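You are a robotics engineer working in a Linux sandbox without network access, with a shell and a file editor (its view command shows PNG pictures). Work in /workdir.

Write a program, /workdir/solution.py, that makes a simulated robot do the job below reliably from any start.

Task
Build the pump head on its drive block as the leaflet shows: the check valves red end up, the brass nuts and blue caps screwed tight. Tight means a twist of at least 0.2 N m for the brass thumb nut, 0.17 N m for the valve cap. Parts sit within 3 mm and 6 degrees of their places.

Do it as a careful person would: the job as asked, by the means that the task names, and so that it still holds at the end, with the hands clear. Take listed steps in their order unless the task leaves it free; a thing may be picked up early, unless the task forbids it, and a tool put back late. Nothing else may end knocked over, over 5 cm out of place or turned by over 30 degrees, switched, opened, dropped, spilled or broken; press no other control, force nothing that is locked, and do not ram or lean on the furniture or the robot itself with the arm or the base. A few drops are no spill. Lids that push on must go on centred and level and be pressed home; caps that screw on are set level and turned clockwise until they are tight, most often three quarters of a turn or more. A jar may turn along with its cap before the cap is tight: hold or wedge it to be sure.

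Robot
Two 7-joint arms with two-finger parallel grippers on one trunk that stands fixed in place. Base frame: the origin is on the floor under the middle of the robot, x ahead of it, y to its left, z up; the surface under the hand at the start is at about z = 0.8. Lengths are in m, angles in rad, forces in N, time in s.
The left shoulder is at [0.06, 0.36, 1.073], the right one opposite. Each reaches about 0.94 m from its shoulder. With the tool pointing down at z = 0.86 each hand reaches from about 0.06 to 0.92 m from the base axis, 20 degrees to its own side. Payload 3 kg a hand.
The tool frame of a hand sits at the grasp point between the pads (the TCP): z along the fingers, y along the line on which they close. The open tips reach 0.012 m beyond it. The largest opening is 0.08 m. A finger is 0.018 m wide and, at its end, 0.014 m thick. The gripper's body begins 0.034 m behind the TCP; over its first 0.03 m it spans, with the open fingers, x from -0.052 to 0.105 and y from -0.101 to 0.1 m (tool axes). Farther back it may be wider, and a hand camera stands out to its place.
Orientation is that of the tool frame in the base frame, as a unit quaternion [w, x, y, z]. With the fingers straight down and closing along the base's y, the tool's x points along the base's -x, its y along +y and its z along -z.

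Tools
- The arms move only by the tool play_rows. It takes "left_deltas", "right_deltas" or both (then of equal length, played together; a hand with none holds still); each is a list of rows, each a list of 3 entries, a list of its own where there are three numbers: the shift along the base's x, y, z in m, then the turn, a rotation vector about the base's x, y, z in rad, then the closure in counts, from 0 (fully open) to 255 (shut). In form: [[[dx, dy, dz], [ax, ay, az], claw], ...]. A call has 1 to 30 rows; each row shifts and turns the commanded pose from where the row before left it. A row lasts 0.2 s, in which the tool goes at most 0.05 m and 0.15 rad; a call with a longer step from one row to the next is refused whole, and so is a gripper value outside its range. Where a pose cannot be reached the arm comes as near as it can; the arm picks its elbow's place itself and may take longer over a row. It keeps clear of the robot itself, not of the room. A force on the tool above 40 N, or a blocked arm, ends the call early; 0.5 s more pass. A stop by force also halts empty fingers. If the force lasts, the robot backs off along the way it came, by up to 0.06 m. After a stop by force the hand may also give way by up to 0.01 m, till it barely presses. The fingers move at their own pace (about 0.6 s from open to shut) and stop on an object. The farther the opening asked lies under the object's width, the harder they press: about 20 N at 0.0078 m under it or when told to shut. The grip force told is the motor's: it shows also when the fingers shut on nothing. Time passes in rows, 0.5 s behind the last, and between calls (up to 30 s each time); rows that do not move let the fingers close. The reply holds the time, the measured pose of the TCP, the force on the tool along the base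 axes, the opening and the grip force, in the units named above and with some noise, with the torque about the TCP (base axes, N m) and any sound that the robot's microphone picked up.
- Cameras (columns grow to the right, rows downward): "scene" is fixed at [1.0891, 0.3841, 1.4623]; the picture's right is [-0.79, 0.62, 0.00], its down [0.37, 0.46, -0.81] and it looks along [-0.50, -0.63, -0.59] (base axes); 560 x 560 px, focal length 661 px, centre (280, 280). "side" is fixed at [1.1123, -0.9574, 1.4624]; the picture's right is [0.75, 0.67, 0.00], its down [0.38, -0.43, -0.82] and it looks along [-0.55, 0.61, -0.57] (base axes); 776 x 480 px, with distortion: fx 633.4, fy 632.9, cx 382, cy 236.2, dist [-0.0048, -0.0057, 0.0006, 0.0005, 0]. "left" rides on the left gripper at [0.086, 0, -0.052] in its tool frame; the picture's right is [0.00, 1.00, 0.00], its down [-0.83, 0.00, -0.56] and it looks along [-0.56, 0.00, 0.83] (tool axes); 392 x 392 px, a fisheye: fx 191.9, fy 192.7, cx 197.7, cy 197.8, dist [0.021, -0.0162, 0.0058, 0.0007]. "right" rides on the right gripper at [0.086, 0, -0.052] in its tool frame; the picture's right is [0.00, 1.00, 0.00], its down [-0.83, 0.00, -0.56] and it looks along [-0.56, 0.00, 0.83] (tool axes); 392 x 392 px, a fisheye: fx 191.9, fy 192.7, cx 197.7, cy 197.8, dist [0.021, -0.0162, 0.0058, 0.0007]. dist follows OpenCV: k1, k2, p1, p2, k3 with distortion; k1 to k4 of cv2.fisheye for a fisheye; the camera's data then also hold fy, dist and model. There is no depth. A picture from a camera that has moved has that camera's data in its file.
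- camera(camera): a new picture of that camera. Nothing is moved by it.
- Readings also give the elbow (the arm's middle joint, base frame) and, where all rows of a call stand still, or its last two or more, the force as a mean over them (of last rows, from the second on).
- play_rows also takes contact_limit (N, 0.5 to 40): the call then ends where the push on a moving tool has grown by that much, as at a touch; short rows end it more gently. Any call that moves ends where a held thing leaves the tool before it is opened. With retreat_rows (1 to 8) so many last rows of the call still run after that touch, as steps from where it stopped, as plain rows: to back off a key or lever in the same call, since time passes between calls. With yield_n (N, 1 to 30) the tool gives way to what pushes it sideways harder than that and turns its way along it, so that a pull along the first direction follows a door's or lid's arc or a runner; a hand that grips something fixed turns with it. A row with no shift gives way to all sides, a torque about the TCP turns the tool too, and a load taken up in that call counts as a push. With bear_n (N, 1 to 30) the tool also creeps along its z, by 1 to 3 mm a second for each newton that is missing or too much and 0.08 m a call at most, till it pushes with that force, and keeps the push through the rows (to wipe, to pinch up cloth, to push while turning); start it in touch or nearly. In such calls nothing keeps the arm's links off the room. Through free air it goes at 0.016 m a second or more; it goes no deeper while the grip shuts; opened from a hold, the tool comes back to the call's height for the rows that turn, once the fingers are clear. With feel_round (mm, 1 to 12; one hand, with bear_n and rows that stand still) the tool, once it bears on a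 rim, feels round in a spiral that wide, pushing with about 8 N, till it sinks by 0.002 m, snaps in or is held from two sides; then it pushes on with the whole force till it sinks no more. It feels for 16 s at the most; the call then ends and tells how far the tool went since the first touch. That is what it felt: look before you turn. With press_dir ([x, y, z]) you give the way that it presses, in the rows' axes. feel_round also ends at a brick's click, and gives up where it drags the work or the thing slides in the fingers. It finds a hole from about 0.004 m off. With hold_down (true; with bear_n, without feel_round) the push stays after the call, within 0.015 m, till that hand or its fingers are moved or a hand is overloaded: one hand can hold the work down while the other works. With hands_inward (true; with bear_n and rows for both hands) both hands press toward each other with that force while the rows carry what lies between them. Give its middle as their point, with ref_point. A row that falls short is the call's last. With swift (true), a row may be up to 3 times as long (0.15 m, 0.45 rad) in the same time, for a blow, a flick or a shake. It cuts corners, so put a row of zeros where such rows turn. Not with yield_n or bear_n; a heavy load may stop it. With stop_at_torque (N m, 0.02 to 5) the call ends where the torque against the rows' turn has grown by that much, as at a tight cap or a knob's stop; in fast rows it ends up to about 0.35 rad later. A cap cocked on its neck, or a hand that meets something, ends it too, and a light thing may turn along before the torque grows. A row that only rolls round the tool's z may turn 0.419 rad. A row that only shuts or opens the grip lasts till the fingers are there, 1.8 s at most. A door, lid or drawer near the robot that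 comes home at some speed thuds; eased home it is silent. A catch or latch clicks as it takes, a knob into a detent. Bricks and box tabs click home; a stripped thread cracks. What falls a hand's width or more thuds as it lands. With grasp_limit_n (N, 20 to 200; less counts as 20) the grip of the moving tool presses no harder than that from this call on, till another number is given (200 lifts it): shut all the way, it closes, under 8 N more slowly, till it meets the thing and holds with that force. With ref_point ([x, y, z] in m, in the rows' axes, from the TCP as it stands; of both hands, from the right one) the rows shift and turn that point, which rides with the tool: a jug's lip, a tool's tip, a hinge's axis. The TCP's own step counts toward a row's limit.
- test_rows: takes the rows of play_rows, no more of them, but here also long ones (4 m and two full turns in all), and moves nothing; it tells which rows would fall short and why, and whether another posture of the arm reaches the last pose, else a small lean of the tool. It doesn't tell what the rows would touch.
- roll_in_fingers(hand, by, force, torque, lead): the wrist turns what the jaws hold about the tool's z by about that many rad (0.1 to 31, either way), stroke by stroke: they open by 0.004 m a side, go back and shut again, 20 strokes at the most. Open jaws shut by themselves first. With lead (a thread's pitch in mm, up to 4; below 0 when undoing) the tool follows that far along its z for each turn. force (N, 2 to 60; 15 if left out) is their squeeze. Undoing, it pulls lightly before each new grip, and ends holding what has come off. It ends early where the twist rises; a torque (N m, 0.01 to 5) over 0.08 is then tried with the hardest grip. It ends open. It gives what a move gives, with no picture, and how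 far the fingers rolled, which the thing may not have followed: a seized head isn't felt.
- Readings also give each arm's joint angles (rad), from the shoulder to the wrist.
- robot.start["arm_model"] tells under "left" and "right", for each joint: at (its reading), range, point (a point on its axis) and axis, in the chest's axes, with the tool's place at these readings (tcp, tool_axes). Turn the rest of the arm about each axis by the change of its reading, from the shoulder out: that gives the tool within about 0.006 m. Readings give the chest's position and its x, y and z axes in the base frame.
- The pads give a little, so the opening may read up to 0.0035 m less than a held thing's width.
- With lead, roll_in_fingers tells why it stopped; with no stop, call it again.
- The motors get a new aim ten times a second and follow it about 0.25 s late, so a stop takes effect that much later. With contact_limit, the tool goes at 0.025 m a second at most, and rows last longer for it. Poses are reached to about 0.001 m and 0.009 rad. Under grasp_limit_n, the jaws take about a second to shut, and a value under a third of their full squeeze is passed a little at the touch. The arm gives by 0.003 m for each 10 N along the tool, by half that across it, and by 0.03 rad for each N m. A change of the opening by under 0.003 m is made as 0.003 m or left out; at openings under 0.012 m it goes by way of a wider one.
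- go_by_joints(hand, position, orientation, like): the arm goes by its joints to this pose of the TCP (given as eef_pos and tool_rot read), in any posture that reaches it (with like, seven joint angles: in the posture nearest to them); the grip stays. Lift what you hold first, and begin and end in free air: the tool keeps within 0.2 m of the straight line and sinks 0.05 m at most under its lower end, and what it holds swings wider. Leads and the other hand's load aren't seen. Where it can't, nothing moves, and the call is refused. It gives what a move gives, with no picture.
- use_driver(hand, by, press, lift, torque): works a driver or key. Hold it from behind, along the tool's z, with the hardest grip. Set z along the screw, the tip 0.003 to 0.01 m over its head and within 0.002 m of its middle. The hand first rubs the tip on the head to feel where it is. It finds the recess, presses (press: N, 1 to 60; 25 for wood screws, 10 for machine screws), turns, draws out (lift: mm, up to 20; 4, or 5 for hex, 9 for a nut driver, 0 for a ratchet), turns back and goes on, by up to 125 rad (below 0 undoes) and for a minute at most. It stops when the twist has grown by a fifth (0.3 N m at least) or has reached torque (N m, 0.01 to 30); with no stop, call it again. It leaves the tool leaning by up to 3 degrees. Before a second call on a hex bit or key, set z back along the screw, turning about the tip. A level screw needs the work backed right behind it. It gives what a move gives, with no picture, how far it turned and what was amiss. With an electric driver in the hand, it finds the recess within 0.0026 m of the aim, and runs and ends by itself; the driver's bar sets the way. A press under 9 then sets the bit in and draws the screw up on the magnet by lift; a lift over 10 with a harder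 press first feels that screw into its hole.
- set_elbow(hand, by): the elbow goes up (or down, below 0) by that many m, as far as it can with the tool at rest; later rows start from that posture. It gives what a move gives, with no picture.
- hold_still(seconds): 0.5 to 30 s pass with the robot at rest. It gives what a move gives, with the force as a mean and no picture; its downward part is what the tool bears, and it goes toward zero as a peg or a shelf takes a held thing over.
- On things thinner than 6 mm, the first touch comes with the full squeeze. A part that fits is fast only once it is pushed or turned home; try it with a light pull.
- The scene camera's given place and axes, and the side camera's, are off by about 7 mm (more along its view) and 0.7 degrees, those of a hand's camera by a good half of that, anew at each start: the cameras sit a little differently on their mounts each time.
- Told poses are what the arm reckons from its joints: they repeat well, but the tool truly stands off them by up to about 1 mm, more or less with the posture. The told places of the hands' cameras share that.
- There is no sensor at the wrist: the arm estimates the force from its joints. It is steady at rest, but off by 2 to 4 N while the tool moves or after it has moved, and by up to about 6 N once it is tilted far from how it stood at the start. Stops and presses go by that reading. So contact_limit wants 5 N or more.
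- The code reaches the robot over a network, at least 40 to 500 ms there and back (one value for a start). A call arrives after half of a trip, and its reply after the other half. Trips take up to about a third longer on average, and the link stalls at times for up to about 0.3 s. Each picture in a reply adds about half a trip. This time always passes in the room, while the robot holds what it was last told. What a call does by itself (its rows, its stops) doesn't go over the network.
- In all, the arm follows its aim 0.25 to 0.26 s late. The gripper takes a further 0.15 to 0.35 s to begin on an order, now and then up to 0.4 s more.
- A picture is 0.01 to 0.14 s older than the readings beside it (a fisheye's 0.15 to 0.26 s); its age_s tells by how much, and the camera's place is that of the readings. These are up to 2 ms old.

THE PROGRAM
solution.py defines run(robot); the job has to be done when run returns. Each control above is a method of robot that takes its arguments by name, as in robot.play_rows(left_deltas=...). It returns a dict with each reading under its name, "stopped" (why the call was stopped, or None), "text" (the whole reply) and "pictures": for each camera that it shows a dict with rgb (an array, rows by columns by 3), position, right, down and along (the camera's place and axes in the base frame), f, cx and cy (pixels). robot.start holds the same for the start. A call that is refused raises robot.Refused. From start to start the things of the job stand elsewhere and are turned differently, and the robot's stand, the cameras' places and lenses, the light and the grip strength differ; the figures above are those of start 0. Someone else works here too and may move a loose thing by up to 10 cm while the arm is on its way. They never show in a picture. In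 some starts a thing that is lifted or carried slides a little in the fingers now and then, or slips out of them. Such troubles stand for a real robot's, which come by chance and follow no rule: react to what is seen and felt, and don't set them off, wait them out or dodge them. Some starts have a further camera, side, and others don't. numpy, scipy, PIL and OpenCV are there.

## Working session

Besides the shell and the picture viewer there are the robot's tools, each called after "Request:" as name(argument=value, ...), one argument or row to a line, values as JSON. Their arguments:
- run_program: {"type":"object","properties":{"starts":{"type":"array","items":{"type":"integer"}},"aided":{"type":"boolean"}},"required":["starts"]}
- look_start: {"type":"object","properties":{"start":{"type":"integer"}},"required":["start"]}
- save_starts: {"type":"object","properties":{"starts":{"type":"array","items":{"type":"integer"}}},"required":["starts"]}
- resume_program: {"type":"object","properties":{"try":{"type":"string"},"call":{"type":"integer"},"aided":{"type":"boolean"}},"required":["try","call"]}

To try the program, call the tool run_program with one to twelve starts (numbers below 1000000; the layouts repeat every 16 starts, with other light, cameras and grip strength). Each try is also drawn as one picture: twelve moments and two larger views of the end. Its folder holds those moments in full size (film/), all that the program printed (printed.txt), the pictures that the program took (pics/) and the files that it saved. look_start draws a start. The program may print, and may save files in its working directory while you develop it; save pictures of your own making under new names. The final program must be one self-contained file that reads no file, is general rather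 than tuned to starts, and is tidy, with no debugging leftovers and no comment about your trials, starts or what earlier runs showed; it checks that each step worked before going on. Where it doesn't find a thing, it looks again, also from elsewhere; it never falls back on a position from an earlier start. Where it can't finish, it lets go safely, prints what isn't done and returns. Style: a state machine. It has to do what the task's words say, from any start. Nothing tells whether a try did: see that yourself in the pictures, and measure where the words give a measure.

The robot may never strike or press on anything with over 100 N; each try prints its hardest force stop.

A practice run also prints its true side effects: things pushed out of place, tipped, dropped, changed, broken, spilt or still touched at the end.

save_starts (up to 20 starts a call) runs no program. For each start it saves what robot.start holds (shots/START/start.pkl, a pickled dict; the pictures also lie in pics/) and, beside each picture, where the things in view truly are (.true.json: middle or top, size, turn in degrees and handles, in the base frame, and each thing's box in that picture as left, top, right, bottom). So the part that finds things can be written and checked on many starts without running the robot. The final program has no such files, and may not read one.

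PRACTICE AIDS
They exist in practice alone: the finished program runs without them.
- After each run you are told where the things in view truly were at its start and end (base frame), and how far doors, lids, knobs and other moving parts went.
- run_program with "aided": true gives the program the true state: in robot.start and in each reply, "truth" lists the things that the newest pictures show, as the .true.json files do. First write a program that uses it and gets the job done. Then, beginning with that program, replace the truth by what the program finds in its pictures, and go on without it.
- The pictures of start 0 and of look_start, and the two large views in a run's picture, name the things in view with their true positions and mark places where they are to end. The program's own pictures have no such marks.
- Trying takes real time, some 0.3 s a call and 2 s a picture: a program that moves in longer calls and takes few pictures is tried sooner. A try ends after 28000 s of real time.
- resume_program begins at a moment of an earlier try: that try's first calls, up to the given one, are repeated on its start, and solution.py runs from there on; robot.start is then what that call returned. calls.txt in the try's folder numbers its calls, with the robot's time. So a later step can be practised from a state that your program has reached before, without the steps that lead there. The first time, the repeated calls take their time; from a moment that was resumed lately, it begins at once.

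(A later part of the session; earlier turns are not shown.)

View /workdir/v/a.png

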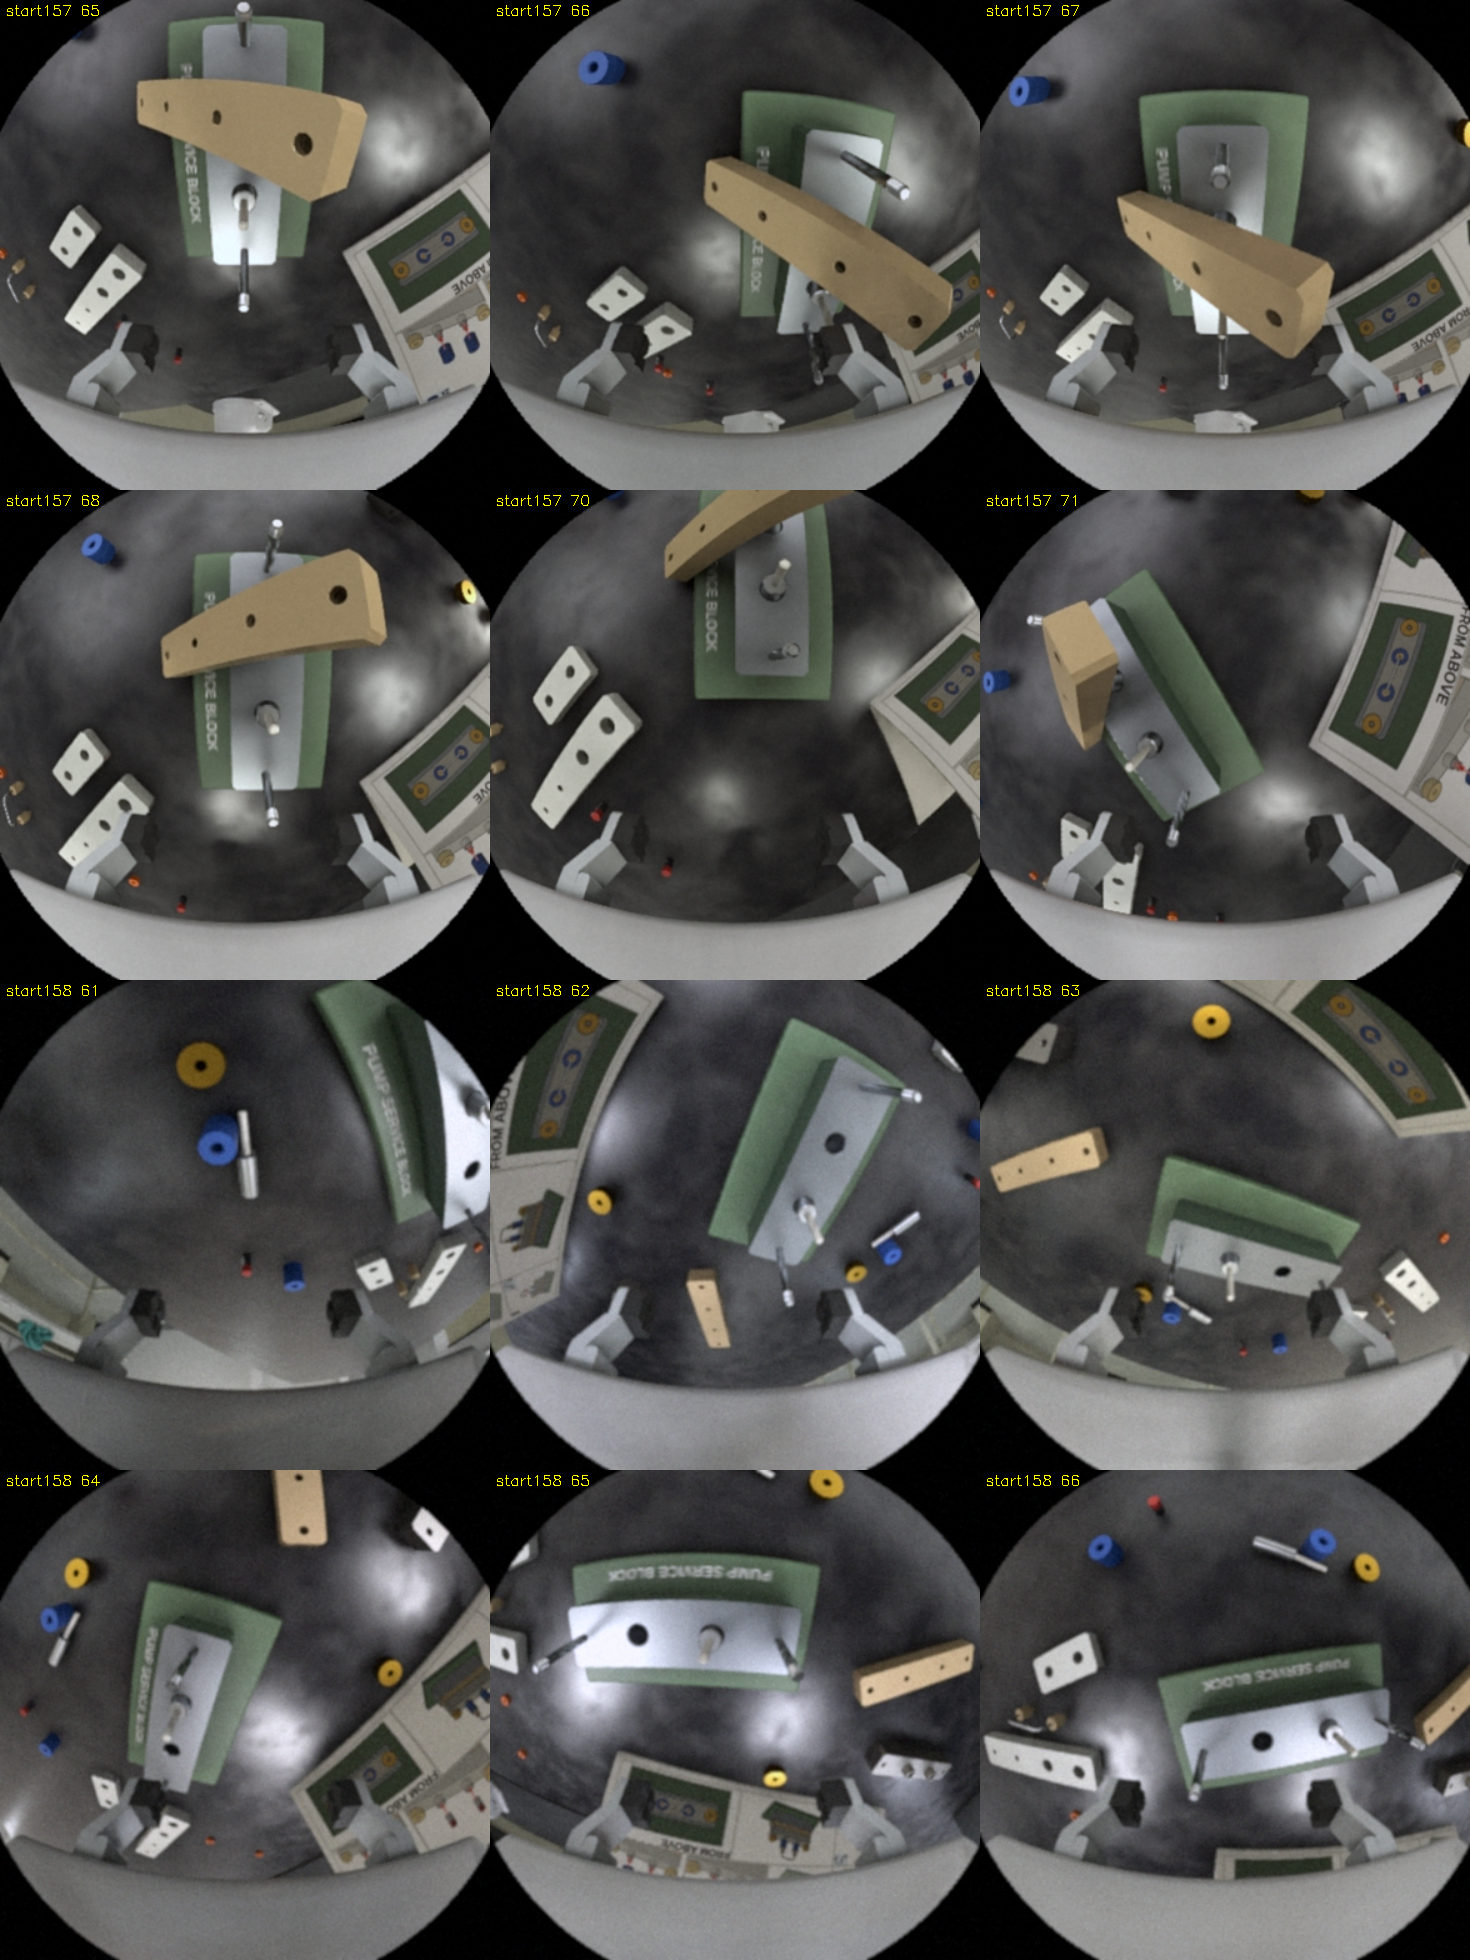

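```bash
cd /workdir && cat src/20_view.py; ls dev/falls | head -50; cat dev/fall.py | head -60
```

```text
# ---------------------------------------------------------------------------- pictures

CAMERA_AT = np.array([0.0865, 0.0, -0.052])
CAMERA_SLANT = 0.597


def finger_boxes(opening):
    """The fingers in the tool frame, as (low corner, high corner)."""
    boxes = []
    for sign in BOTH:
        for wide, inner, outer, z0, z1 in ((0.0092, 0, 0.014, -0.012, 0.012),
                                           (0.0115, 0.003, 0.021, -0.018, -0.008),
                                           (0.0115, 0.003, 0.028, -0.034, -0.018)):
            y0, y1 = sorted(sign * (opening / 2 + y) for y in (inner, outer))
            boxes.append((np.array([-wide, y0, z0]), np.array([wide, y1, z1])))
    return boxes


PALM = (np.array([-0.032, -0.102, -0.1]), np.array([0.032, 0.102, -0.034]))
PALM_SPOTS = np.array([(0.028, y, z) for y in np.linspace(-0.012, 0.012, 9) for z in (-0.052, -0.058)])
# The hue of each paint and its latitude, in degrees, and the chroma from which it counts.
PAINTS = {"red": (2, 8, 22), "orange": (18, 7, 30), "brass": (43, 7, 35), "tan": (37, 9, 14),
          "cream": (40, 20, 6), "green": (107, 25, 6), "blue": (-136, 20, 22)}


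def sample(image, pixels, order=cv2.INTER_LINEAR):
    """The image's values at any array of pixel places."""
    flat = pixels.reshape(-1, 2).astype(np.float32)
    padded = np.zeros((max(1, math.ceil(len(flat) / 512)) * 512, 2), np.float32)
    padded[:len(flat)] = flat
    values = cv2.remap(image, padded.reshape(-1, 512, 2), None, order,
                       borderMode=cv2.BORDER_REPLICATE)
    values = values.reshape(len(padded), -1)[:len(flat)]
    return values.reshape(pixels.shape[:-1] + image.shape[2:])


class Mount:
    """How a hand camera truly sits, against its told place: shift and turn in its own axes."""

    def __init__(self):
        self.error = np.zeros(6)
        self.pose = np.eye(4)
        self.told, self.count = np.eye(4), 0

    def remember(self, told):
        """Averages the camera's told place in the tool frame, for the readings are noisy."""
        self.count += 1
        self.told = nudged(self.told, (told - self.told)[:3, 3] / self.count,
                           turn_between(self.told, told) / self.count)

    def correct(self, step):
        self.set_error(self.error + step)

    def set_error(self, error):
        self.error = error
        self.pose = frame(self.error[:3], self.error[3:])


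class Picture:
    """Pixels, with their colours balanced on the white palm of the hand, and maps made of them."""

    def __init__(self, rgb, palm):
        self.pixels = np.ascontiguousarray(np.asarray(rgb)[..., :3], np.uint8)
        white = np.median(sample(self.pixels, palm), 0) + 1
        self.brightness = white.mean()
        self.gains = (self.brightness / white).astype(np.float32)

    def slopes(self):
        smooth = cv2.GaussianBlur(self.pixels * self.gains, (0, 0), 0.6)
        return [cv2.Scharr(smooth, -1, *way, scale=1 / 32) for way in ((1, 0), (0, 1))]

    @functools.lru_cache(maxsize=40)
    def map(self, kind):
        """The likeness to a paint or, for "edges", the products of the slopes."""
        red, green, blue = cv2.split(self.pixels * self.gains)
        if kind == "edges":
            gx, gy = self.slopes()
            values = cv2.merge([(a * b).sum(-1) for a, b in ((gx, gx), (gx, gy), (gy, gy))])
        elif kind == "white":
            light = cv2.morphologyEx(green, cv2.MORPH_CLOSE, np.ones((5, 5)))
            values = np.clip((light / self.brightness - 0.45) / 0.25, 0, 1)
        else:
            hue, latitude, least = PAINTS[kind]
            chroma = red - (green + blue) / 2 + 0.866j * (green - blue)
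            off = np.angle(chroma * np.exp(-1j * math.radians(hue)), deg=True) / latitude
            power = np.abs(chroma) ** 2
            values = np.exp(-0.5 * off ** 2) * power / (power + least ** 2)
            if kind == "cream":
                values = np.minimum(0.8 * values + 0.5 * self.map("white"), 1)  # strong light bleaches it
        return cv2.GaussianBlur(values.astype(np.float32), (0, 0), 0.7)

    def edge_choices(self, pixels, normals, dark, reach):
        """Edges across each normal, within `reach` pixels: their offsets and their merits."""
        steps = np.arange(-math.ceil(2 * reach) - 1, math.ceil(2 * reach) + 2) / 2
        places = pixels[:, None] + steps[:, None] * normals[:, None]
        gx, gy = (sample(slope, places, cv2.INTER_CUBIC) for slope in self.slopes())
        nx, ny = normals[:, 0, None, None], normals[:, 1, None, None]
        across = gx * nx + gy * ny
        strength = norm(across)
        before, here, after = strength[:, :-2], strength[:, 1:-1], strength[:, 2:]
        peak = (here > before) & (here >= after)
        peak &= ~dark[:, None] | (across.sum(-1)[:, 1:-1] > 0)
        offsets = steps[1:-1] + peak * 0.25 * (after - before) / np.maximum(
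            2 * here - before - after, 1e-6)
        clean = np.maximum(here - 1.2 * norm(gx * ny - gy * nx)[:, 1:-1] - 2.0, 0)
        return offsets, peak * clean / (clean + 8.0)


class View:
    """A picture of a hand camera, with the hand's state and its load when it was taken."""

    def __init__(self, shot, mount, tool, opening, load=None):
        left, _, right = np.linalg.svd(np.array([shot[k] for k in ("right", "down", "along")]).T)
        self.told = frame(shot["position"])
        self.told[:3, :3] = left @ right
        mount.remember(inverse(tool) @ self.told)
        self.mount, self.tool, self.opening = mount, self.told @ inverse(mount.told), opening
        self.load = copy.copy(load)
        self.focal = np.array([shot["f"], shot["fy"]])
        self.centre = np.array([shot["cx"], shot["cy"]])
        self.lens = np.append(np.asarray(shot["dist"])[3::-1], 1.0)
        self.picture = Picture(shot["rgb"], self.project(apply(self.tool, PALM_SPOTS)))

    @property
    def pose(self):
        return self.told @ self.mount.pose

    @property
    def eye(self):
        return self.pose[:3, 3]

    def in_hand(self):
        """The same view with the tool frame for its world, to look at the load."""
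        view = copy.copy(self)
        view.told, view.tool, view.load = inverse(self.tool) @ self.told, np.eye(4), None
        return view

    def project(self, points):
        local = apply(inverse(self.pose), points)
        aside = np.hypot(local[..., 0], local[..., 1]) + 1e-12
        angle = np.arctan2(aside, local[..., 2])
        scale = angle * np.polyval(self.lens, angle * angle) / aside
        return local[..., :2] * scale[..., None] * self.focal + self.centre

    def shows(self, points, margin=3.0):
        """Which points lie in the picture and are not behind the hand or its load."""
        pixels = self.project(points)
        last = np.array(self.picture.pixels.shape[1::-1]) - 1 - margin
        shown = ((pixels > margin) & (pixels < last)).all(1)
        shown &= norm((pixels - self.centre) / self.focal) < 1.04 - margin / self.focal[0]
        into = inverse(self.tool)
        local, eye = apply(into, points[shown]), apply(into, self.eye)
        free = np.ones(len(local), bool)
        for low, high in finger_boxes(self.opening + 0.002) + [PALM]:
            enter, leave = slab(local, eye - local, low - 0.001, high + 0.001)
            free &= np.maximum(enter.max(1), 0) >= np.minimum(leave.min(1), 1)
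        if self.load:
            free &= ~self.load.hides(points[shown], self.eye)
        shown[shown] = free
        return shown


# ---------------------------------------------------------------------------- fitting outlines

ON_BENCH = np.array([0.01, 0.01, 0.0004, 0.002, 0.002, 0.2])
TUMBLED = np.array([0.01, 0.01, 0.003, 0.15, 0.15, 0.2])
MOUNT_SPREAD = np.array([0.004] * 3 + [0.007] * 3)
ARM_SPREAD = np.array([0.0002] * 3 + [0.0007] * 3)
PIXEL_NOISE = 0.6


def in_sight(points, view, blockers, owner):
    """Which points of a thing show in a view, with no other thing before them."""
    shown = view.shows(points)
    for other in blockers:
        if other is not owner:
            shown &= ~other.hides(points, view.eye)
    return shown


class Match:
    """A thing's outline in one view, with the picture's edges near it."""

    def __init__(self, thing, view, blockers, reach):
        eye = view.eye
        points, along, out, dark = thing.shape.outline(apply(inverse(thing.pose), eye))
        points = apply(thing.pose, points)
        shown = in_sight(points, view, blockers, thing)
        points, self.dark, turn = points[shown], dark[shown], thing.pose[:3, :3].T
        self.pixels = view.project(points)
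        slope = (view.project(points[:, None] + 1e-5 * np.eye(3)) - self.pixels[:, None]) / 1e-5
        tangent = np.einsum("ni,nij->nj", along[shown] @ turn, slope)
        normals = unit(tangent[:, ::-1] * [1, -1])
        gain = np.einsum("nij,nj->ni", slope, normals)
        sign = np.where((gain * (out[shown] @ turn)).sum(1) < 0, -1.0, 1.0)[:, None]
        normals, gain = normals * sign, gain * sign
        self.offsets, self.merits = view.picture.edge_choices(self.pixels, normals, self.dark, reach)
        self.by_thing = np.hstack([gain, np.cross(points - thing.middle, gain)])
        axes = view.pose[:3, :3]
        self.by_camera = -np.hstack([gain @ axes, np.cross(points - eye, gain) @ axes])

    def pull(self, moved, blur):
        """Where the edges draw each point, once it has moved so far, and how firmly."""
        near = self.merits * np.exp(-0.5 * ((self.offsets - moved[:, None]) / blur) ** 2)
        total = near.sum(1) + 1e-9
        return (near * self.offsets).sum(1) / total, total / (total + 0.15)


def fit(things, views, spread=ON_BENCH, reach=5.0, blockers=(), calibrate=False, axes=None):
    """Moves the things till their outlines lie on the edges in the views.

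    `spread` tells how far each may plausibly shift and turn, along `axes` (the base's if none).
    With `calibrate` the cameras' mounts are corrected along with them.
    """
    axes = np.kron(np.eye(2), np.eye(3) if axes is None else axes)
    mounts = list(dict.fromkeys(view.mount for view in views)) if calibrate else []
    owners = list(things) + mounts + (list(views) if len(views) > 1 else [])
    slot = {owner: np.arange(6) + 6 * i for i, owner in enumerate(owners)}
    stiffness = np.diag(np.tile(ARM_SPREAD ** -2.0, len(owners)))
    so_far = np.zeros(6 * len(owners))
    for thing in things:
        stiffness[np.ix_(slot[thing], slot[thing])] = axes @ np.diag(spread ** -2.0) @ axes.T
    for mount in mounts:
        stiffness[slot[mount], slot[mount]] = MOUNT_SPREAD ** -2.0
        so_far[slot[mount]] = mount.error
    for span in (reach, max(2.5, reach / 2), 2.0):
        terms = []
        for thing, view in itertools.product(things, views):
            match = Match(thing, view, blockers, span)
            cameras = [owner for owner in (view.mount, view) if owner in slot]
            terms.append((match, np.concatenate([slot[o] for o in [thing] + cameras]),
                          np.hstack([match.by_thing] + [match.by_camera] * len(cameras))))
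        step = np.zeros(len(so_far))
        for blur in np.geomspace(0.6 * span, 0.7, 7):
            normal, force = stiffness.copy(), -stiffness @ so_far
            for match, columns, rows in terms:
                target, weight = match.pull(rows @ step[columns], blur)
                weighted = rows.T * weight / PIXEL_NOISE ** 2
                normal[np.ix_(columns, columns)] += weighted @ rows
                force[columns] += weighted @ target
            step = np.linalg.solve(normal, force)
        for thing in things:
            move = step[slot[thing]]
            thing.pose = nudged(thing.pose, move[:3], move[3:], thing.middle)
        for mount in mounts:
            mount.correct(step[slot[mount]])
        for owner in list(things) + mounts:
            so_far[slot[owner]] += step[slot[owner]]


def support(thing, views, blockers=(), if_hidden=0.0):
    """The share of the thing's outline that lies on edges in the views."""
    found = []
    for view in views:
        match = Match(thing, view, blockers, 2.0)
        found.append(match.pull(np.zeros(len(match.pixels)), 0.7)[1])
    found = np.concatenate(found) if found else []
    return float(np.mean(found)) if len(found) >= 8 else if_hidden
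028_32_0109_s_piston.pkl
028_32_0118_e_piston.pkl
028_32_0196_s_piston.pkl
028_32_0206_e_piston.pkl
028_33_0118_s_piston.pkl
028_33_0126_e_piston.pkl
028_33_0204_s_nut.pkl
028_33_0204_s_piston.pkl
028_33_0214_e_piston.pkl
028_33_0293_s_plate.pkl
028_33_0303_e_plate.pkl
028_33_0338_s_plate.pkl
028_33_0347_e_plate.pkl
028_33_0380_s_plate.pkl
028_33_0389_e_plate.pkl
028_33_0423_s_plate.pkl
028_33_0434_e_plate.pkl
028_33_0469_s_plate.pkl
028_33_0480_e_plate.pkl
028_33_0586_s_plate.pkl
028_33_0599_e_plate.pkl
028_33_0680_s_plate.pkl
028_33_0691_e_plate.pkl
028_35_0111_s_piston.pkl
028_35_0121_e_piston.pkl
028_35_0167_s_piston.pkl
028_35_0178_e_piston.pkl
028_35_0234_s_piston.pkl
028_35_0244_e_piston.pkl
028_35_0352_s_cap.pkl
028_35_0352_s_plate.pkl
028_35_0361_e_plate.pkl
028_36_0112_s_piston.pkl
028_36_0121_e_piston.pkl
028_37_0110_s_piston.pkl
028_37_0119_e_piston.pkl
028_37_0208_s_plate.pkl
028_37_0218_e_plate.pkl
028_37_0247_s_piston.pkl
028_37_0247_s_plate.pkl
028_37_0256_e_piston.pkl
028_37_0256_e_plate.pkl
028_38_0113_s_piston.pkl
028_38_0124_e_piston.pkl
028_38_0230_s_piston.pkl
028_38_0241_e_piston.pkl
028_38_0301_s_plate.pkl
028_38_0309_e_plate.pkl
028_38_0346_s_seal.pkl
028_38_0354_e_seal.pkl
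"""cases of fallen parts: (label, views, known things, shape, true centre, true tilt, search centre)"""
import sys; sys.path.insert(0,'/workdir/dev')
from data import *
BYNAME={s.name:s for s in SHAPES.values()}
def truth_of(R,idx):
    out={}
    for i in idx:
        for t in R[i]['truth'] or []:
            if t['name'] in SHAPES: out[t['name'],round(t['centre'][0],2),round(t['centre'][1],2)]=t
    return list(out.values())
def cases():
    for f in sorted(glob.glob('/workdir/runs/026_start*/drop*.pkl')):
        d=pickle.load(open(f,'rb')); R=records(f[:f.rindex('/')]); shape=BYNAME[d['name']]
        things=[Thing(BYNAME[n],p) for n,p in d['things'] if n in BYNAME]
        T=[t for t in truth_of(R,d['views']) if SHAPES[t['name']] is shape and all(norm(np.subtract(t['centre'],o.middle))>0.008 for o in things if o.shape is shape)]
        T.sort(key=lambda t:norm(np.subtract(t['centre'],d['centre'])))
        yield f[18:-4],[R[i] for i in d['views']],things,shape,T,d['centre']
    for run,a,b,shape in (('027_start16',41,45,PISTON),('027_start16',46,49,PISTON),('027_start16',50,54,PISTON),('027_start20',41,45,PISTON),('027_start20',46,49,PISTON),('024_start7',54,58,PISTON),('024_start9',41,45,PISTON),('025_start2',41,45,PISTON),('026_start13',41,45,PISTON),('026_start13',125,129,NUT),('026_start12',75,79,PLATE)):
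        R=records('/workdir/runs/'+run); idx=range(a,b+1); TT=truth_of(R,idx)
        T=[t for t in TT if SHAPES[t['name']] is shape and t['tilt']>20]
        things=true_things([[t for t in TT if t['tilt']<20]])
        if T: yield f'{run[4:]}#{a}',[R[i] for i in idx],things,shape,T,np.array(T[0]['centre'])+[.03,-.02,0]
if __name__=='__main__':
    C=list(cases())
    pickle.dump([(l,r,[(t.shape.name,t.pose) for t in th],s.name,T,c) for l,r,th,s,T,c in C],open('/workdir/dev/falls.pkl','wb'))
    for l,r,th,s,T,c in C: print(l,s.name,[(t['centre'],t['tilt'],t['foot_top_z'][0]) for t in T[:1]],len(T), round(norm(np.subtract(T[0]['centre'],c)[:2]),2) if T else '')
```

```bash
cd /workdir; ls; ls src dev old | head -150; wc -l src/*
```

```text
__pycache__
dev
old
pics
runs
shots
solution.py
src
start0
v
dev:
aided.py
atplace.py
base.py
bench.py
blind.py
build.sh
cab.py
calls.py
corr0.pkl
d1.py
d2.py
d3.py
data.py
dropdata.py
dropper.py
e_cap.py
e_drag.py
e_far.py
e_hand.py
e_high.py
e_mech.py
e_noise.py
e_nut.py
e_sem.py
ed.py
f1.py
f2.py
f3.py
f4.py
f5.py
f6.py
f7.py
f8.py
f9.py
fall.py
falls
falls.pkl
far.py
final.py
g1.py
h1.py
inhand.py
judge.py
k1.py
k2.py
k3.py
k4.py
keys.py
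lg.py
lib.py
m0.py
mix.py
mock.py
moved.py
ortho.py
p1.py
p2.py
pics.py
placed.py
plans.py
r1.py
r2.py
rec.py
replan.py
s1.py
s2.py
s3.py
show.py
skip.py
slips.py
t1.py
t2.py
tail.py
top.py
tr.py
tv.py
v1.py
y1.py
y2.py
y3.py
y4.py
y5.py
y6.py
z1.py

old:
final_a.py
src_a
src_b
v25
v26
v28
v29
v30
v33
v36
v40
v42
v44

src:
00_head.py
10_shapes.py
20_view.py
30_find.py
35_scene.py
40_arm.py
50_plan.py
60_job.py
    90 src/00_head.py
   274 src/10_shapes.py
   260 src/20_view.py
   206 src/30_find.py
   204 src/35_scene.py
   457 src/40_arm.py
   287 src/50_plan.py
   782 src/60_job.py
  2560 total
```

```bash
cd /workdir; cat src/00_head.py src/10_shapes.py
```

```text
"""Builds the pump head on its drive block, in the order of the leaflet.

The hand cameras find the parts by their colours and outlines, and are calibrated on the
drive block.  A state machine then takes each part through the same stages: locate it, bring
it within easy reach if need be, pick it, fit it, and check the result.
Lengths are in metres, angles in radians, poses are 4 x 4 matrices in the base frame.
"""
import contextlib
import copy
import functools
import itertools
import math
from collections import namedtuple

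import cv2
import numpy as np
from scipy.spatial import KDTree
from scipy.spatial.transform import Rotation

BENCH = 0.8
UP = np.array([0.0, 0.0, 1.0])
BOTH = (-1, 1)


class Trouble(Exception):
    """A step did not go as planned."""


# ---------------------------------------------------------------------------- geometry

def frame(shift=(0, 0, 0), turn=(0, 0, 0)):
    pose = np.eye(4)
    pose[:3, :3] = Rotation.from_rotvec(turn).as_matrix()
    pose[:3, 3] = shift
    return pose


def upright(x, y, z, yaw=0.0):
    return frame((x, y, z), (0, 0, yaw))


def inverse(pose):
    return np.linalg.inv(pose)


def apply(pose, points):
    return np.asarray(points) @ pose[:3, :3].T + pose[:3, 3]


def nudged(pose, shift=(0, 0, 0), turn=(0, 0, 0), about=None):
    """The pose turned about a point (its own origin if none) and shifted, in base axes."""
    about = pose[:3, 3] if about is None else about
    return frame(about + np.asarray(shift), turn) @ frame(-about) @ pose


def turn_between(a, b):
    return Rotation.from_matrix(b[:3, :3] @ a[:3, :3].T).as_rotvec()


def yaw_of(pose):
    return math.atan2(pose[1, 0], pose[0, 0])


def wrap(angle):
    return (angle + math.pi) % math.tau - math.pi


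def norm(vectors):
    return np.linalg.norm(vectors, axis=-1)


def unit(vectors):
    return vectors / (norm(vectors)[..., None] + 1e-12)


def grid_of(*axes):
    return np.array(list(itertools.product(*axes)))


def thinned(points, most=60):
    return points[np.unique(np.linspace(0, len(points) - 1, most).astype(int))]


def bearing(start, end):
    return math.atan2(end[1] - start[1], end[0] - start[0])


def heading(angle):
    return np.stack([np.cos(angle), np.sin(angle), np.zeros_like(angle, dtype=float)], -1)


# ---------------------------------------------------------------------------- shapes

def ring(radius, z, pitch):
    """Points on a circle, with their tangents and outward normals."""
    count = max(12, round(math.tau * radius / pitch))
    out = heading(np.arange(count) * math.tau / count)
    return radius * out + z * UP, np.cross(UP, out), out


def segment(a, b, out, pitch):
    """Points on a line, with their tangents and outward normals."""
    count = max(2, round(norm(b - a) / pitch))
    along = (np.arange(count)[:, None] + 0.5) / count
    return a + along * (b - a), np.tile(unit(b - a), (count, 1)), np.tile(out, (count, 1))


def slab(start, step, low, high):
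    """Where start + t * step enters and leaves the interval from low to high."""
    step = np.where(np.abs(step) < 1e-9, 1e-9, step)
    a, b = (low - start) / step, (high - start) / step
    return np.minimum(a, b), np.maximum(a, b)


class Solid:
    """A piece of a shape.  `edges` show well from above; `low_edges` show from the side or below."""
    dark = False

    def __init__(self, edges, low_edges, place):
        self.edges, self.low_edges, self.place = edges.split(), low_edges.split(), place

    def shown(self, from_above):
        return self.edges if from_above else self.edges + self.low_edges


class Box(Solid):
    """A box on the z axis of its place.  Its top face may lie by a `crown` over its rounded edges."""

    def __init__(self, length, width, z0, z1, edges="", low_edges="", place=np.eye(4), pitch=0.004, crown=0.0):
        super().__init__(edges, low_edges, place)
        self.low = np.array([-length / 2, -width / 2, z0])
        self.high = np.array([length / 2, width / 2, z1])
        self.pitch, self.crown = pitch, crown

    def outline(self, _eye, from_above):
        edges = self.shown(from_above)
        for out in heading(np.arange(4) * math.pi / 2):
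            along = np.cross(UP, out)
            middle, half = out * self.high, along * abs(along @ self.high)
            for name, z in (("top", self.high[2]), ("foot", self.low[2])):
                if name in edges:
                    start, end = (middle + sign * (half - 0.005 * along) + z * UP for sign in BOTH)
                    yield segment(start, end, out, self.pitch)
            if "side" in edges:
                corner = middle + half
                yield segment(corner + self.low * UP, corner + self.high * UP, unit(out + along), self.pitch)

    def hides(self, points, eye, grown):
        enter, leave = slab(points, eye - points, self.low - grown, self.high + grown)
        return np.maximum(enter.max(1), 0) < np.minimum(leave.min(1), 1)

    def cloud(self):
        low, high = self.low, self.high + self.crown * UP
        grid = grid_of(*map(np.linspace, low, high, np.ceil((high - low) / (2 * self.pitch)).astype(int) + 1))
        return grid[(np.isclose(grid, low) | np.isclose(grid, high)).any(1)]


class Rod(Solid):
    """A cylinder along the z axis of its place."""

    def __init__(self, x, radius, z0, z1, edges="", low_edges="", turn=(0, 0, 0), z=0.0):
        super().__init__(edges, low_edges, frame((x, 0, z), turn))
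        self.radius, self.z0, self.z1 = radius, z0, z1

    def outline(self, eye, from_above):
        edges = self.shown(from_above)
        if "top" in edges:
            yield ring(self.radius, self.z1, 0.002)
        if "foot" in edges:
            yield ring(self.radius, self.z0, 0.002)
        away = math.hypot(eye[0], eye[1])
        if "side" in edges and away > 2 * self.radius:
            for sign in BOTH:
                out = heading(math.atan2(eye[1], eye[0]) + sign * math.acos(self.radius / away))
                foot = out * self.radius
                yield segment(foot + self.z0 * UP, foot + self.z1 * UP, out, 0.003)

    def hides(self, points, eye, grown):
        step = eye - points
        enter, leave = slab(points[:, 2], step[:, 2], self.z0 - grown, self.z1 + grown)
        a = (step[:, :2] ** 2).sum(1) + 1e-12
        b = (step[:, :2] * points[:, :2]).sum(1) / a
        root = b * b - ((points[:, :2] ** 2).sum(1) - (self.radius + grown) ** 2) / a
        half = np.sqrt(np.maximum(root, 0))
        enter = np.maximum(np.maximum(enter, -b - half), 0)
        return (root > 0) & (enter < np.minimum(np.minimum(leave, half - b), 1))

    def cloud(self):
        levels = np.linspace(self.z0, self.z1, math.ceil((self.z1 - self.z0) / 0.008) + 1)
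        return np.vstack([ring(self.radius, z, 0.005)[0] for z in levels])


class Hole:
    """The dark mouth of a bore in a face that looks up (or down)."""
    dark = True

    def __init__(self, x, radius, z, facing=1):
        self.radius, self.facing, self.place = radius, facing, frame((x, 0, z))

    def outline(self, eye, _from_above):
        if self.facing * unit(eye)[2] > 0.35:
            yield ring(self.radius, 0.0, 0.0015)


class Shape:
    """A kind of thing: its solids and holes, the colour of its `painted` solids, and the tilts
    (about its x axis) in which it can come to rest after a fall."""

    def __init__(self, name, solids, holes=(), colour=None, painted=None, is_round=False, tilts=()):
        self.name, self.solids, self.holes = name, list(solids), list(holes)
        self.colour, self.is_round, self.tilts = colour, is_round, (0.0, *tilts)
        self.painted = self.solids if painted is None else [self.solids[i] for i in painted]
        clouds = [apply(solid.place, solid.cloud()) for solid in self.solids]
        self.cloud = np.vstack(clouds)
        self.core = np.vstack([share * thinned(cloud, 25) + (1 - share) * cloud.mean(0)
                               for cloud in clouds for share in (0.2, 0.7)])
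        self.low, self.high = self.cloud.min(0), self.cloud.max(0)
        self.middle = (self.low + self.high) / 2
        self.radius = norm(self.cloud - self.middle).max()
        self.height = self.high[2]

    def hides(self, points, eye, grown, solids=None):
        hidden = np.zeros(len(points), bool)
        for solid in self.solids if solids is None else solids:
            into = inverse(solid.place)
            hidden |= solid.hides(apply(into, points), apply(into, eye), grown)
        return hidden

    def outline(self, eye):
        """Edge points seen from `eye`, their tangents and normals, and which rim a hole."""
        found, from_above = [], unit(eye - self.middle)[2] > 0.4
        for piece in self.solids + self.holes:
            turn = piece.place[:3, :3].T
            for points, along, out in piece.outline(apply(inverse(piece.place), eye), from_above):
                found.append((apply(piece.place, points), along @ turn, out @ turn,
                              np.full(len(points), piece.dark)))
        columns = [np.concatenate(column) for column in zip(*found)]
        shown = ~self.hides(columns[0], eye, -0.0003)
        return [column[shown] for column in columns]

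    def laid(self, tilt, pitch=0.0):
        """The pose at a tilt, with its middle over the origin and its lowest point at no height."""
        pose = frame(turn=(0, pitch, 0)) @ frame(turn=(tilt, 0, 0))
        return nudged(pose, -np.append(apply(pose, self.middle)[:2], apply(pose, self.cloud)[:, 2].min()))

    def leanings(self):
        """The rarer poses in which it may come to rest: against another thing, or on its end."""
        offsets = [(by, 0.0) for by in (-0.6, -0.3, 0.3, 0.6)]
        if not self.is_round:
            offsets += list(itertools.product((-0.3, 0.0, 0.3), (-0.3, -0.14, 0.14, 0.3)))
        poses = [self.laid(tilt + by, pitch) for tilt in self.tilts for by, pitch in offsets
                 if 0 <= tilt + by <= math.pi]
        return poses + [self.laid(LYING, LYING)] * isinstance(self.solids[0], Box)


BORE_X, STUD_X = 0.025, 0.068
LYING, OVERTURNED = math.pi / 2, math.pi
BLOCK = Shape(
    "drive block",
    [Box(0.2, 0.11, 0, 0.012, "top", crown=0.003), Box(0.16, 0.046, 0.012, 0.05, "top")]
    + [Rod(s * STUD_X, 0.0029, 0.05, 0.105, "side") for s in BOTH],
    [Hole(s * BORE_X, 0.0077, 0.05) for s in BOTH], "green", [0])
PISTON = Shape(
    "piston",
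    [Rod(0, 0.0068, 0, 0.036, "top side", "foot"), Rod(0, 0.0025, 0.036, 0.066, "top side")],
    colour="cream", painted=[1], is_round=True, tilts=(LYING,))
PLATE = Shape(
    "wash plate", [Box(0.156, 0.032, 0, 0.018, "top", "foot side")],
    [Hole(s * x, *mouth) for s in BOTH for x, *mouth in (
        (STUD_X, 0.0034, 0.018), (BORE_X, 0.003, 0.018), (STUD_X, 0.0034, 0, -1), (BORE_X, 0.0075, 0, -1))],
    "tan", tilts=(LYING, OVERTURNED))
SEAL = Shape(
    "piston seal", [Rod(0, 0.0069, 0, 0.0088, "top foot side")],
    [Hole(0, 0.0028, 0.0088), Hole(0, 0.0028, 0, -1)], "orange", is_round=True, tilts=(LYING,))
HEAD = Shape(
    "pump head",
    [Box(0.156, 0.032, 0, 0.028, "top", "foot side")]
    + [Rod(s * BORE_X, 0.0079, 0.028, 0.042, "top side") for s in BOTH],
    [Hole(s * x, *mouth) for s in BOTH for x, *mouth in (
        (STUD_X, 0.0034, 0.028), (BORE_X, 0.0053, 0.0417), (BORE_X, 0.008, 0, -1))],
    tilts=(LYING, OVERTURNED))
NUT = Shape(
    "brass thumb nut",
    [Rod(0, 0.0128, 0.005, 0.017, "top side", "foot"), Rod(0, 0.008, 0, 0.005, "", "foot side")],
    [Hole(0, 0.0033, 0.017), Hole(0, 0.0033, 0, -1)], "brass",
    is_round=True, tilts=(0.8, LYING, OVERTURNED))
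VALVE = Shape(
    "check valve",
    [Rod(0, 0.0049, 0.016, 0.024, "top foot side"), Rod(0, 0.0049, 0, 0.016, "side", "foot")],
    colour="red", painted=[0], is_round=True, tilts=(LYING, OVERTURNED))
CAP = Shape(
    "valve cap", [Rod(0, 0.0113, 0, 0.026, "top foot side")],
    [Hole(0, 0.0031, 0.0255), Hole(0, 0.009, 0, -1)], "blue", is_round=True, tilts=(LYING, OVERTURNED))
LINK = Shape(
    "link capillary",
    [Rod(s * BORE_X, 0.0065, 0.0088, 0.0243, "top foot side") for s in BOTH]
    + [Rod(s * BORE_X, 0.0027, 0, 0.0088, "", "foot side") for s in BOTH]
    + [Rod(s * BORE_X, 0.0015, 0.0243, 0.04, "", "side") for s in BOTH]
    + [Rod(0, 0.0015, -0.019, 0.019, "side", turn=(0, math.pi / 2, 0), z=0.0452)],
    colour="tan", painted=[0, 1], tilts=(LYING,))
PISTON_HOLDER = Shape(
    "piston holder", [Box(0.189, 0.04, 0, 0.02, "top")],
    [Hole(x, 0.0033, 0.02) for x in (0.025, 0.075)], "white")
VALVE_HOLDER = Shape(
    "valve holder", [Box(0.075, 0.036, 0, 0.015, "top")],
    [Hole(s * 0.02, 0.0056, 0.015) for s in BOTH], "white")
LEAFLET = Shape(
    "leaflet",
    [Box(0.42, 0.298, -0.002, 0, "top", "", frame((0, -0.0215, 0.1345), (math.pi / 3, 0, 0)), 0.008),
     Box(0.42, 0.19, 0, 0.003, "top", pitch=0.01),
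     Box(0.26, 0.08, 0, 0.15, place=frame((0, 0.04, 0)), pitch=0.01)],
    colour="white", painted=[0])


class Thing:
    """One thing on the bench, in a hand or on the block."""

    def __init__(self, shape, pose):
        self.shape, self.pose = shape, pose
        self.doubtful = self.held = self.fitted = self.fast = False

    @property
    def middle(self):
        return apply(self.pose, self.shape.middle)

    @property
    def floor(self):
        return self.cloud()[:, 2].min()

    @property
    def tilt(self):
        return math.acos(np.clip(self.pose[2, 2], -1, 1))

    @property
    def is_on_end(self):
        return not self.shape.is_round and abs(self.pose[2, 0]) > 0.995

    @property
    def leans(self):
        """Whether it would not stay as it is on a bare top."""
        pitch = 0.0 if self.shape.is_round or self.is_on_end else abs(self.pose[2, 0])
        return max(pitch, min(abs(self.tilt - tilt) for tilt in self.shape.tilts)) > 0.1

    def cloud(self):
        return apply(self.pose, self.shape.cloud)

    def resting(self, tilt):
        """The same thing where it is, turned the shortest way to a tilt and set on the bench."""
        hinge = np.cross(UP, self.pose[:3, 2])
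        yaw = math.atan2(hinge[1], hinge[0]) if tilt == LYING else yaw_of(self.pose)
        pitch = -math.copysign(LYING, self.pose[2, 0]) * self.is_on_end
        return Thing(self.shape, upright(*self.middle[:2], BENCH, yaw) @ self.shape.laid(tilt, pitch))

    def contains(self, points, grown=0.0):
        local = apply(inverse(self.pose), points)
        return self.shape.hides(local, local + 0.0001, grown).any()

    def hides(self, points, eye, grown=0.0005):
        sight = unit(points - eye)
        if norm(np.cross(sight, self.middle - eye)).min(initial=1.0) > self.shape.radius:
            return np.zeros(len(points), bool)
        into = inverse(self.pose)
        return self.shape.hides(apply(into, points), apply(into, eye), grown)
```

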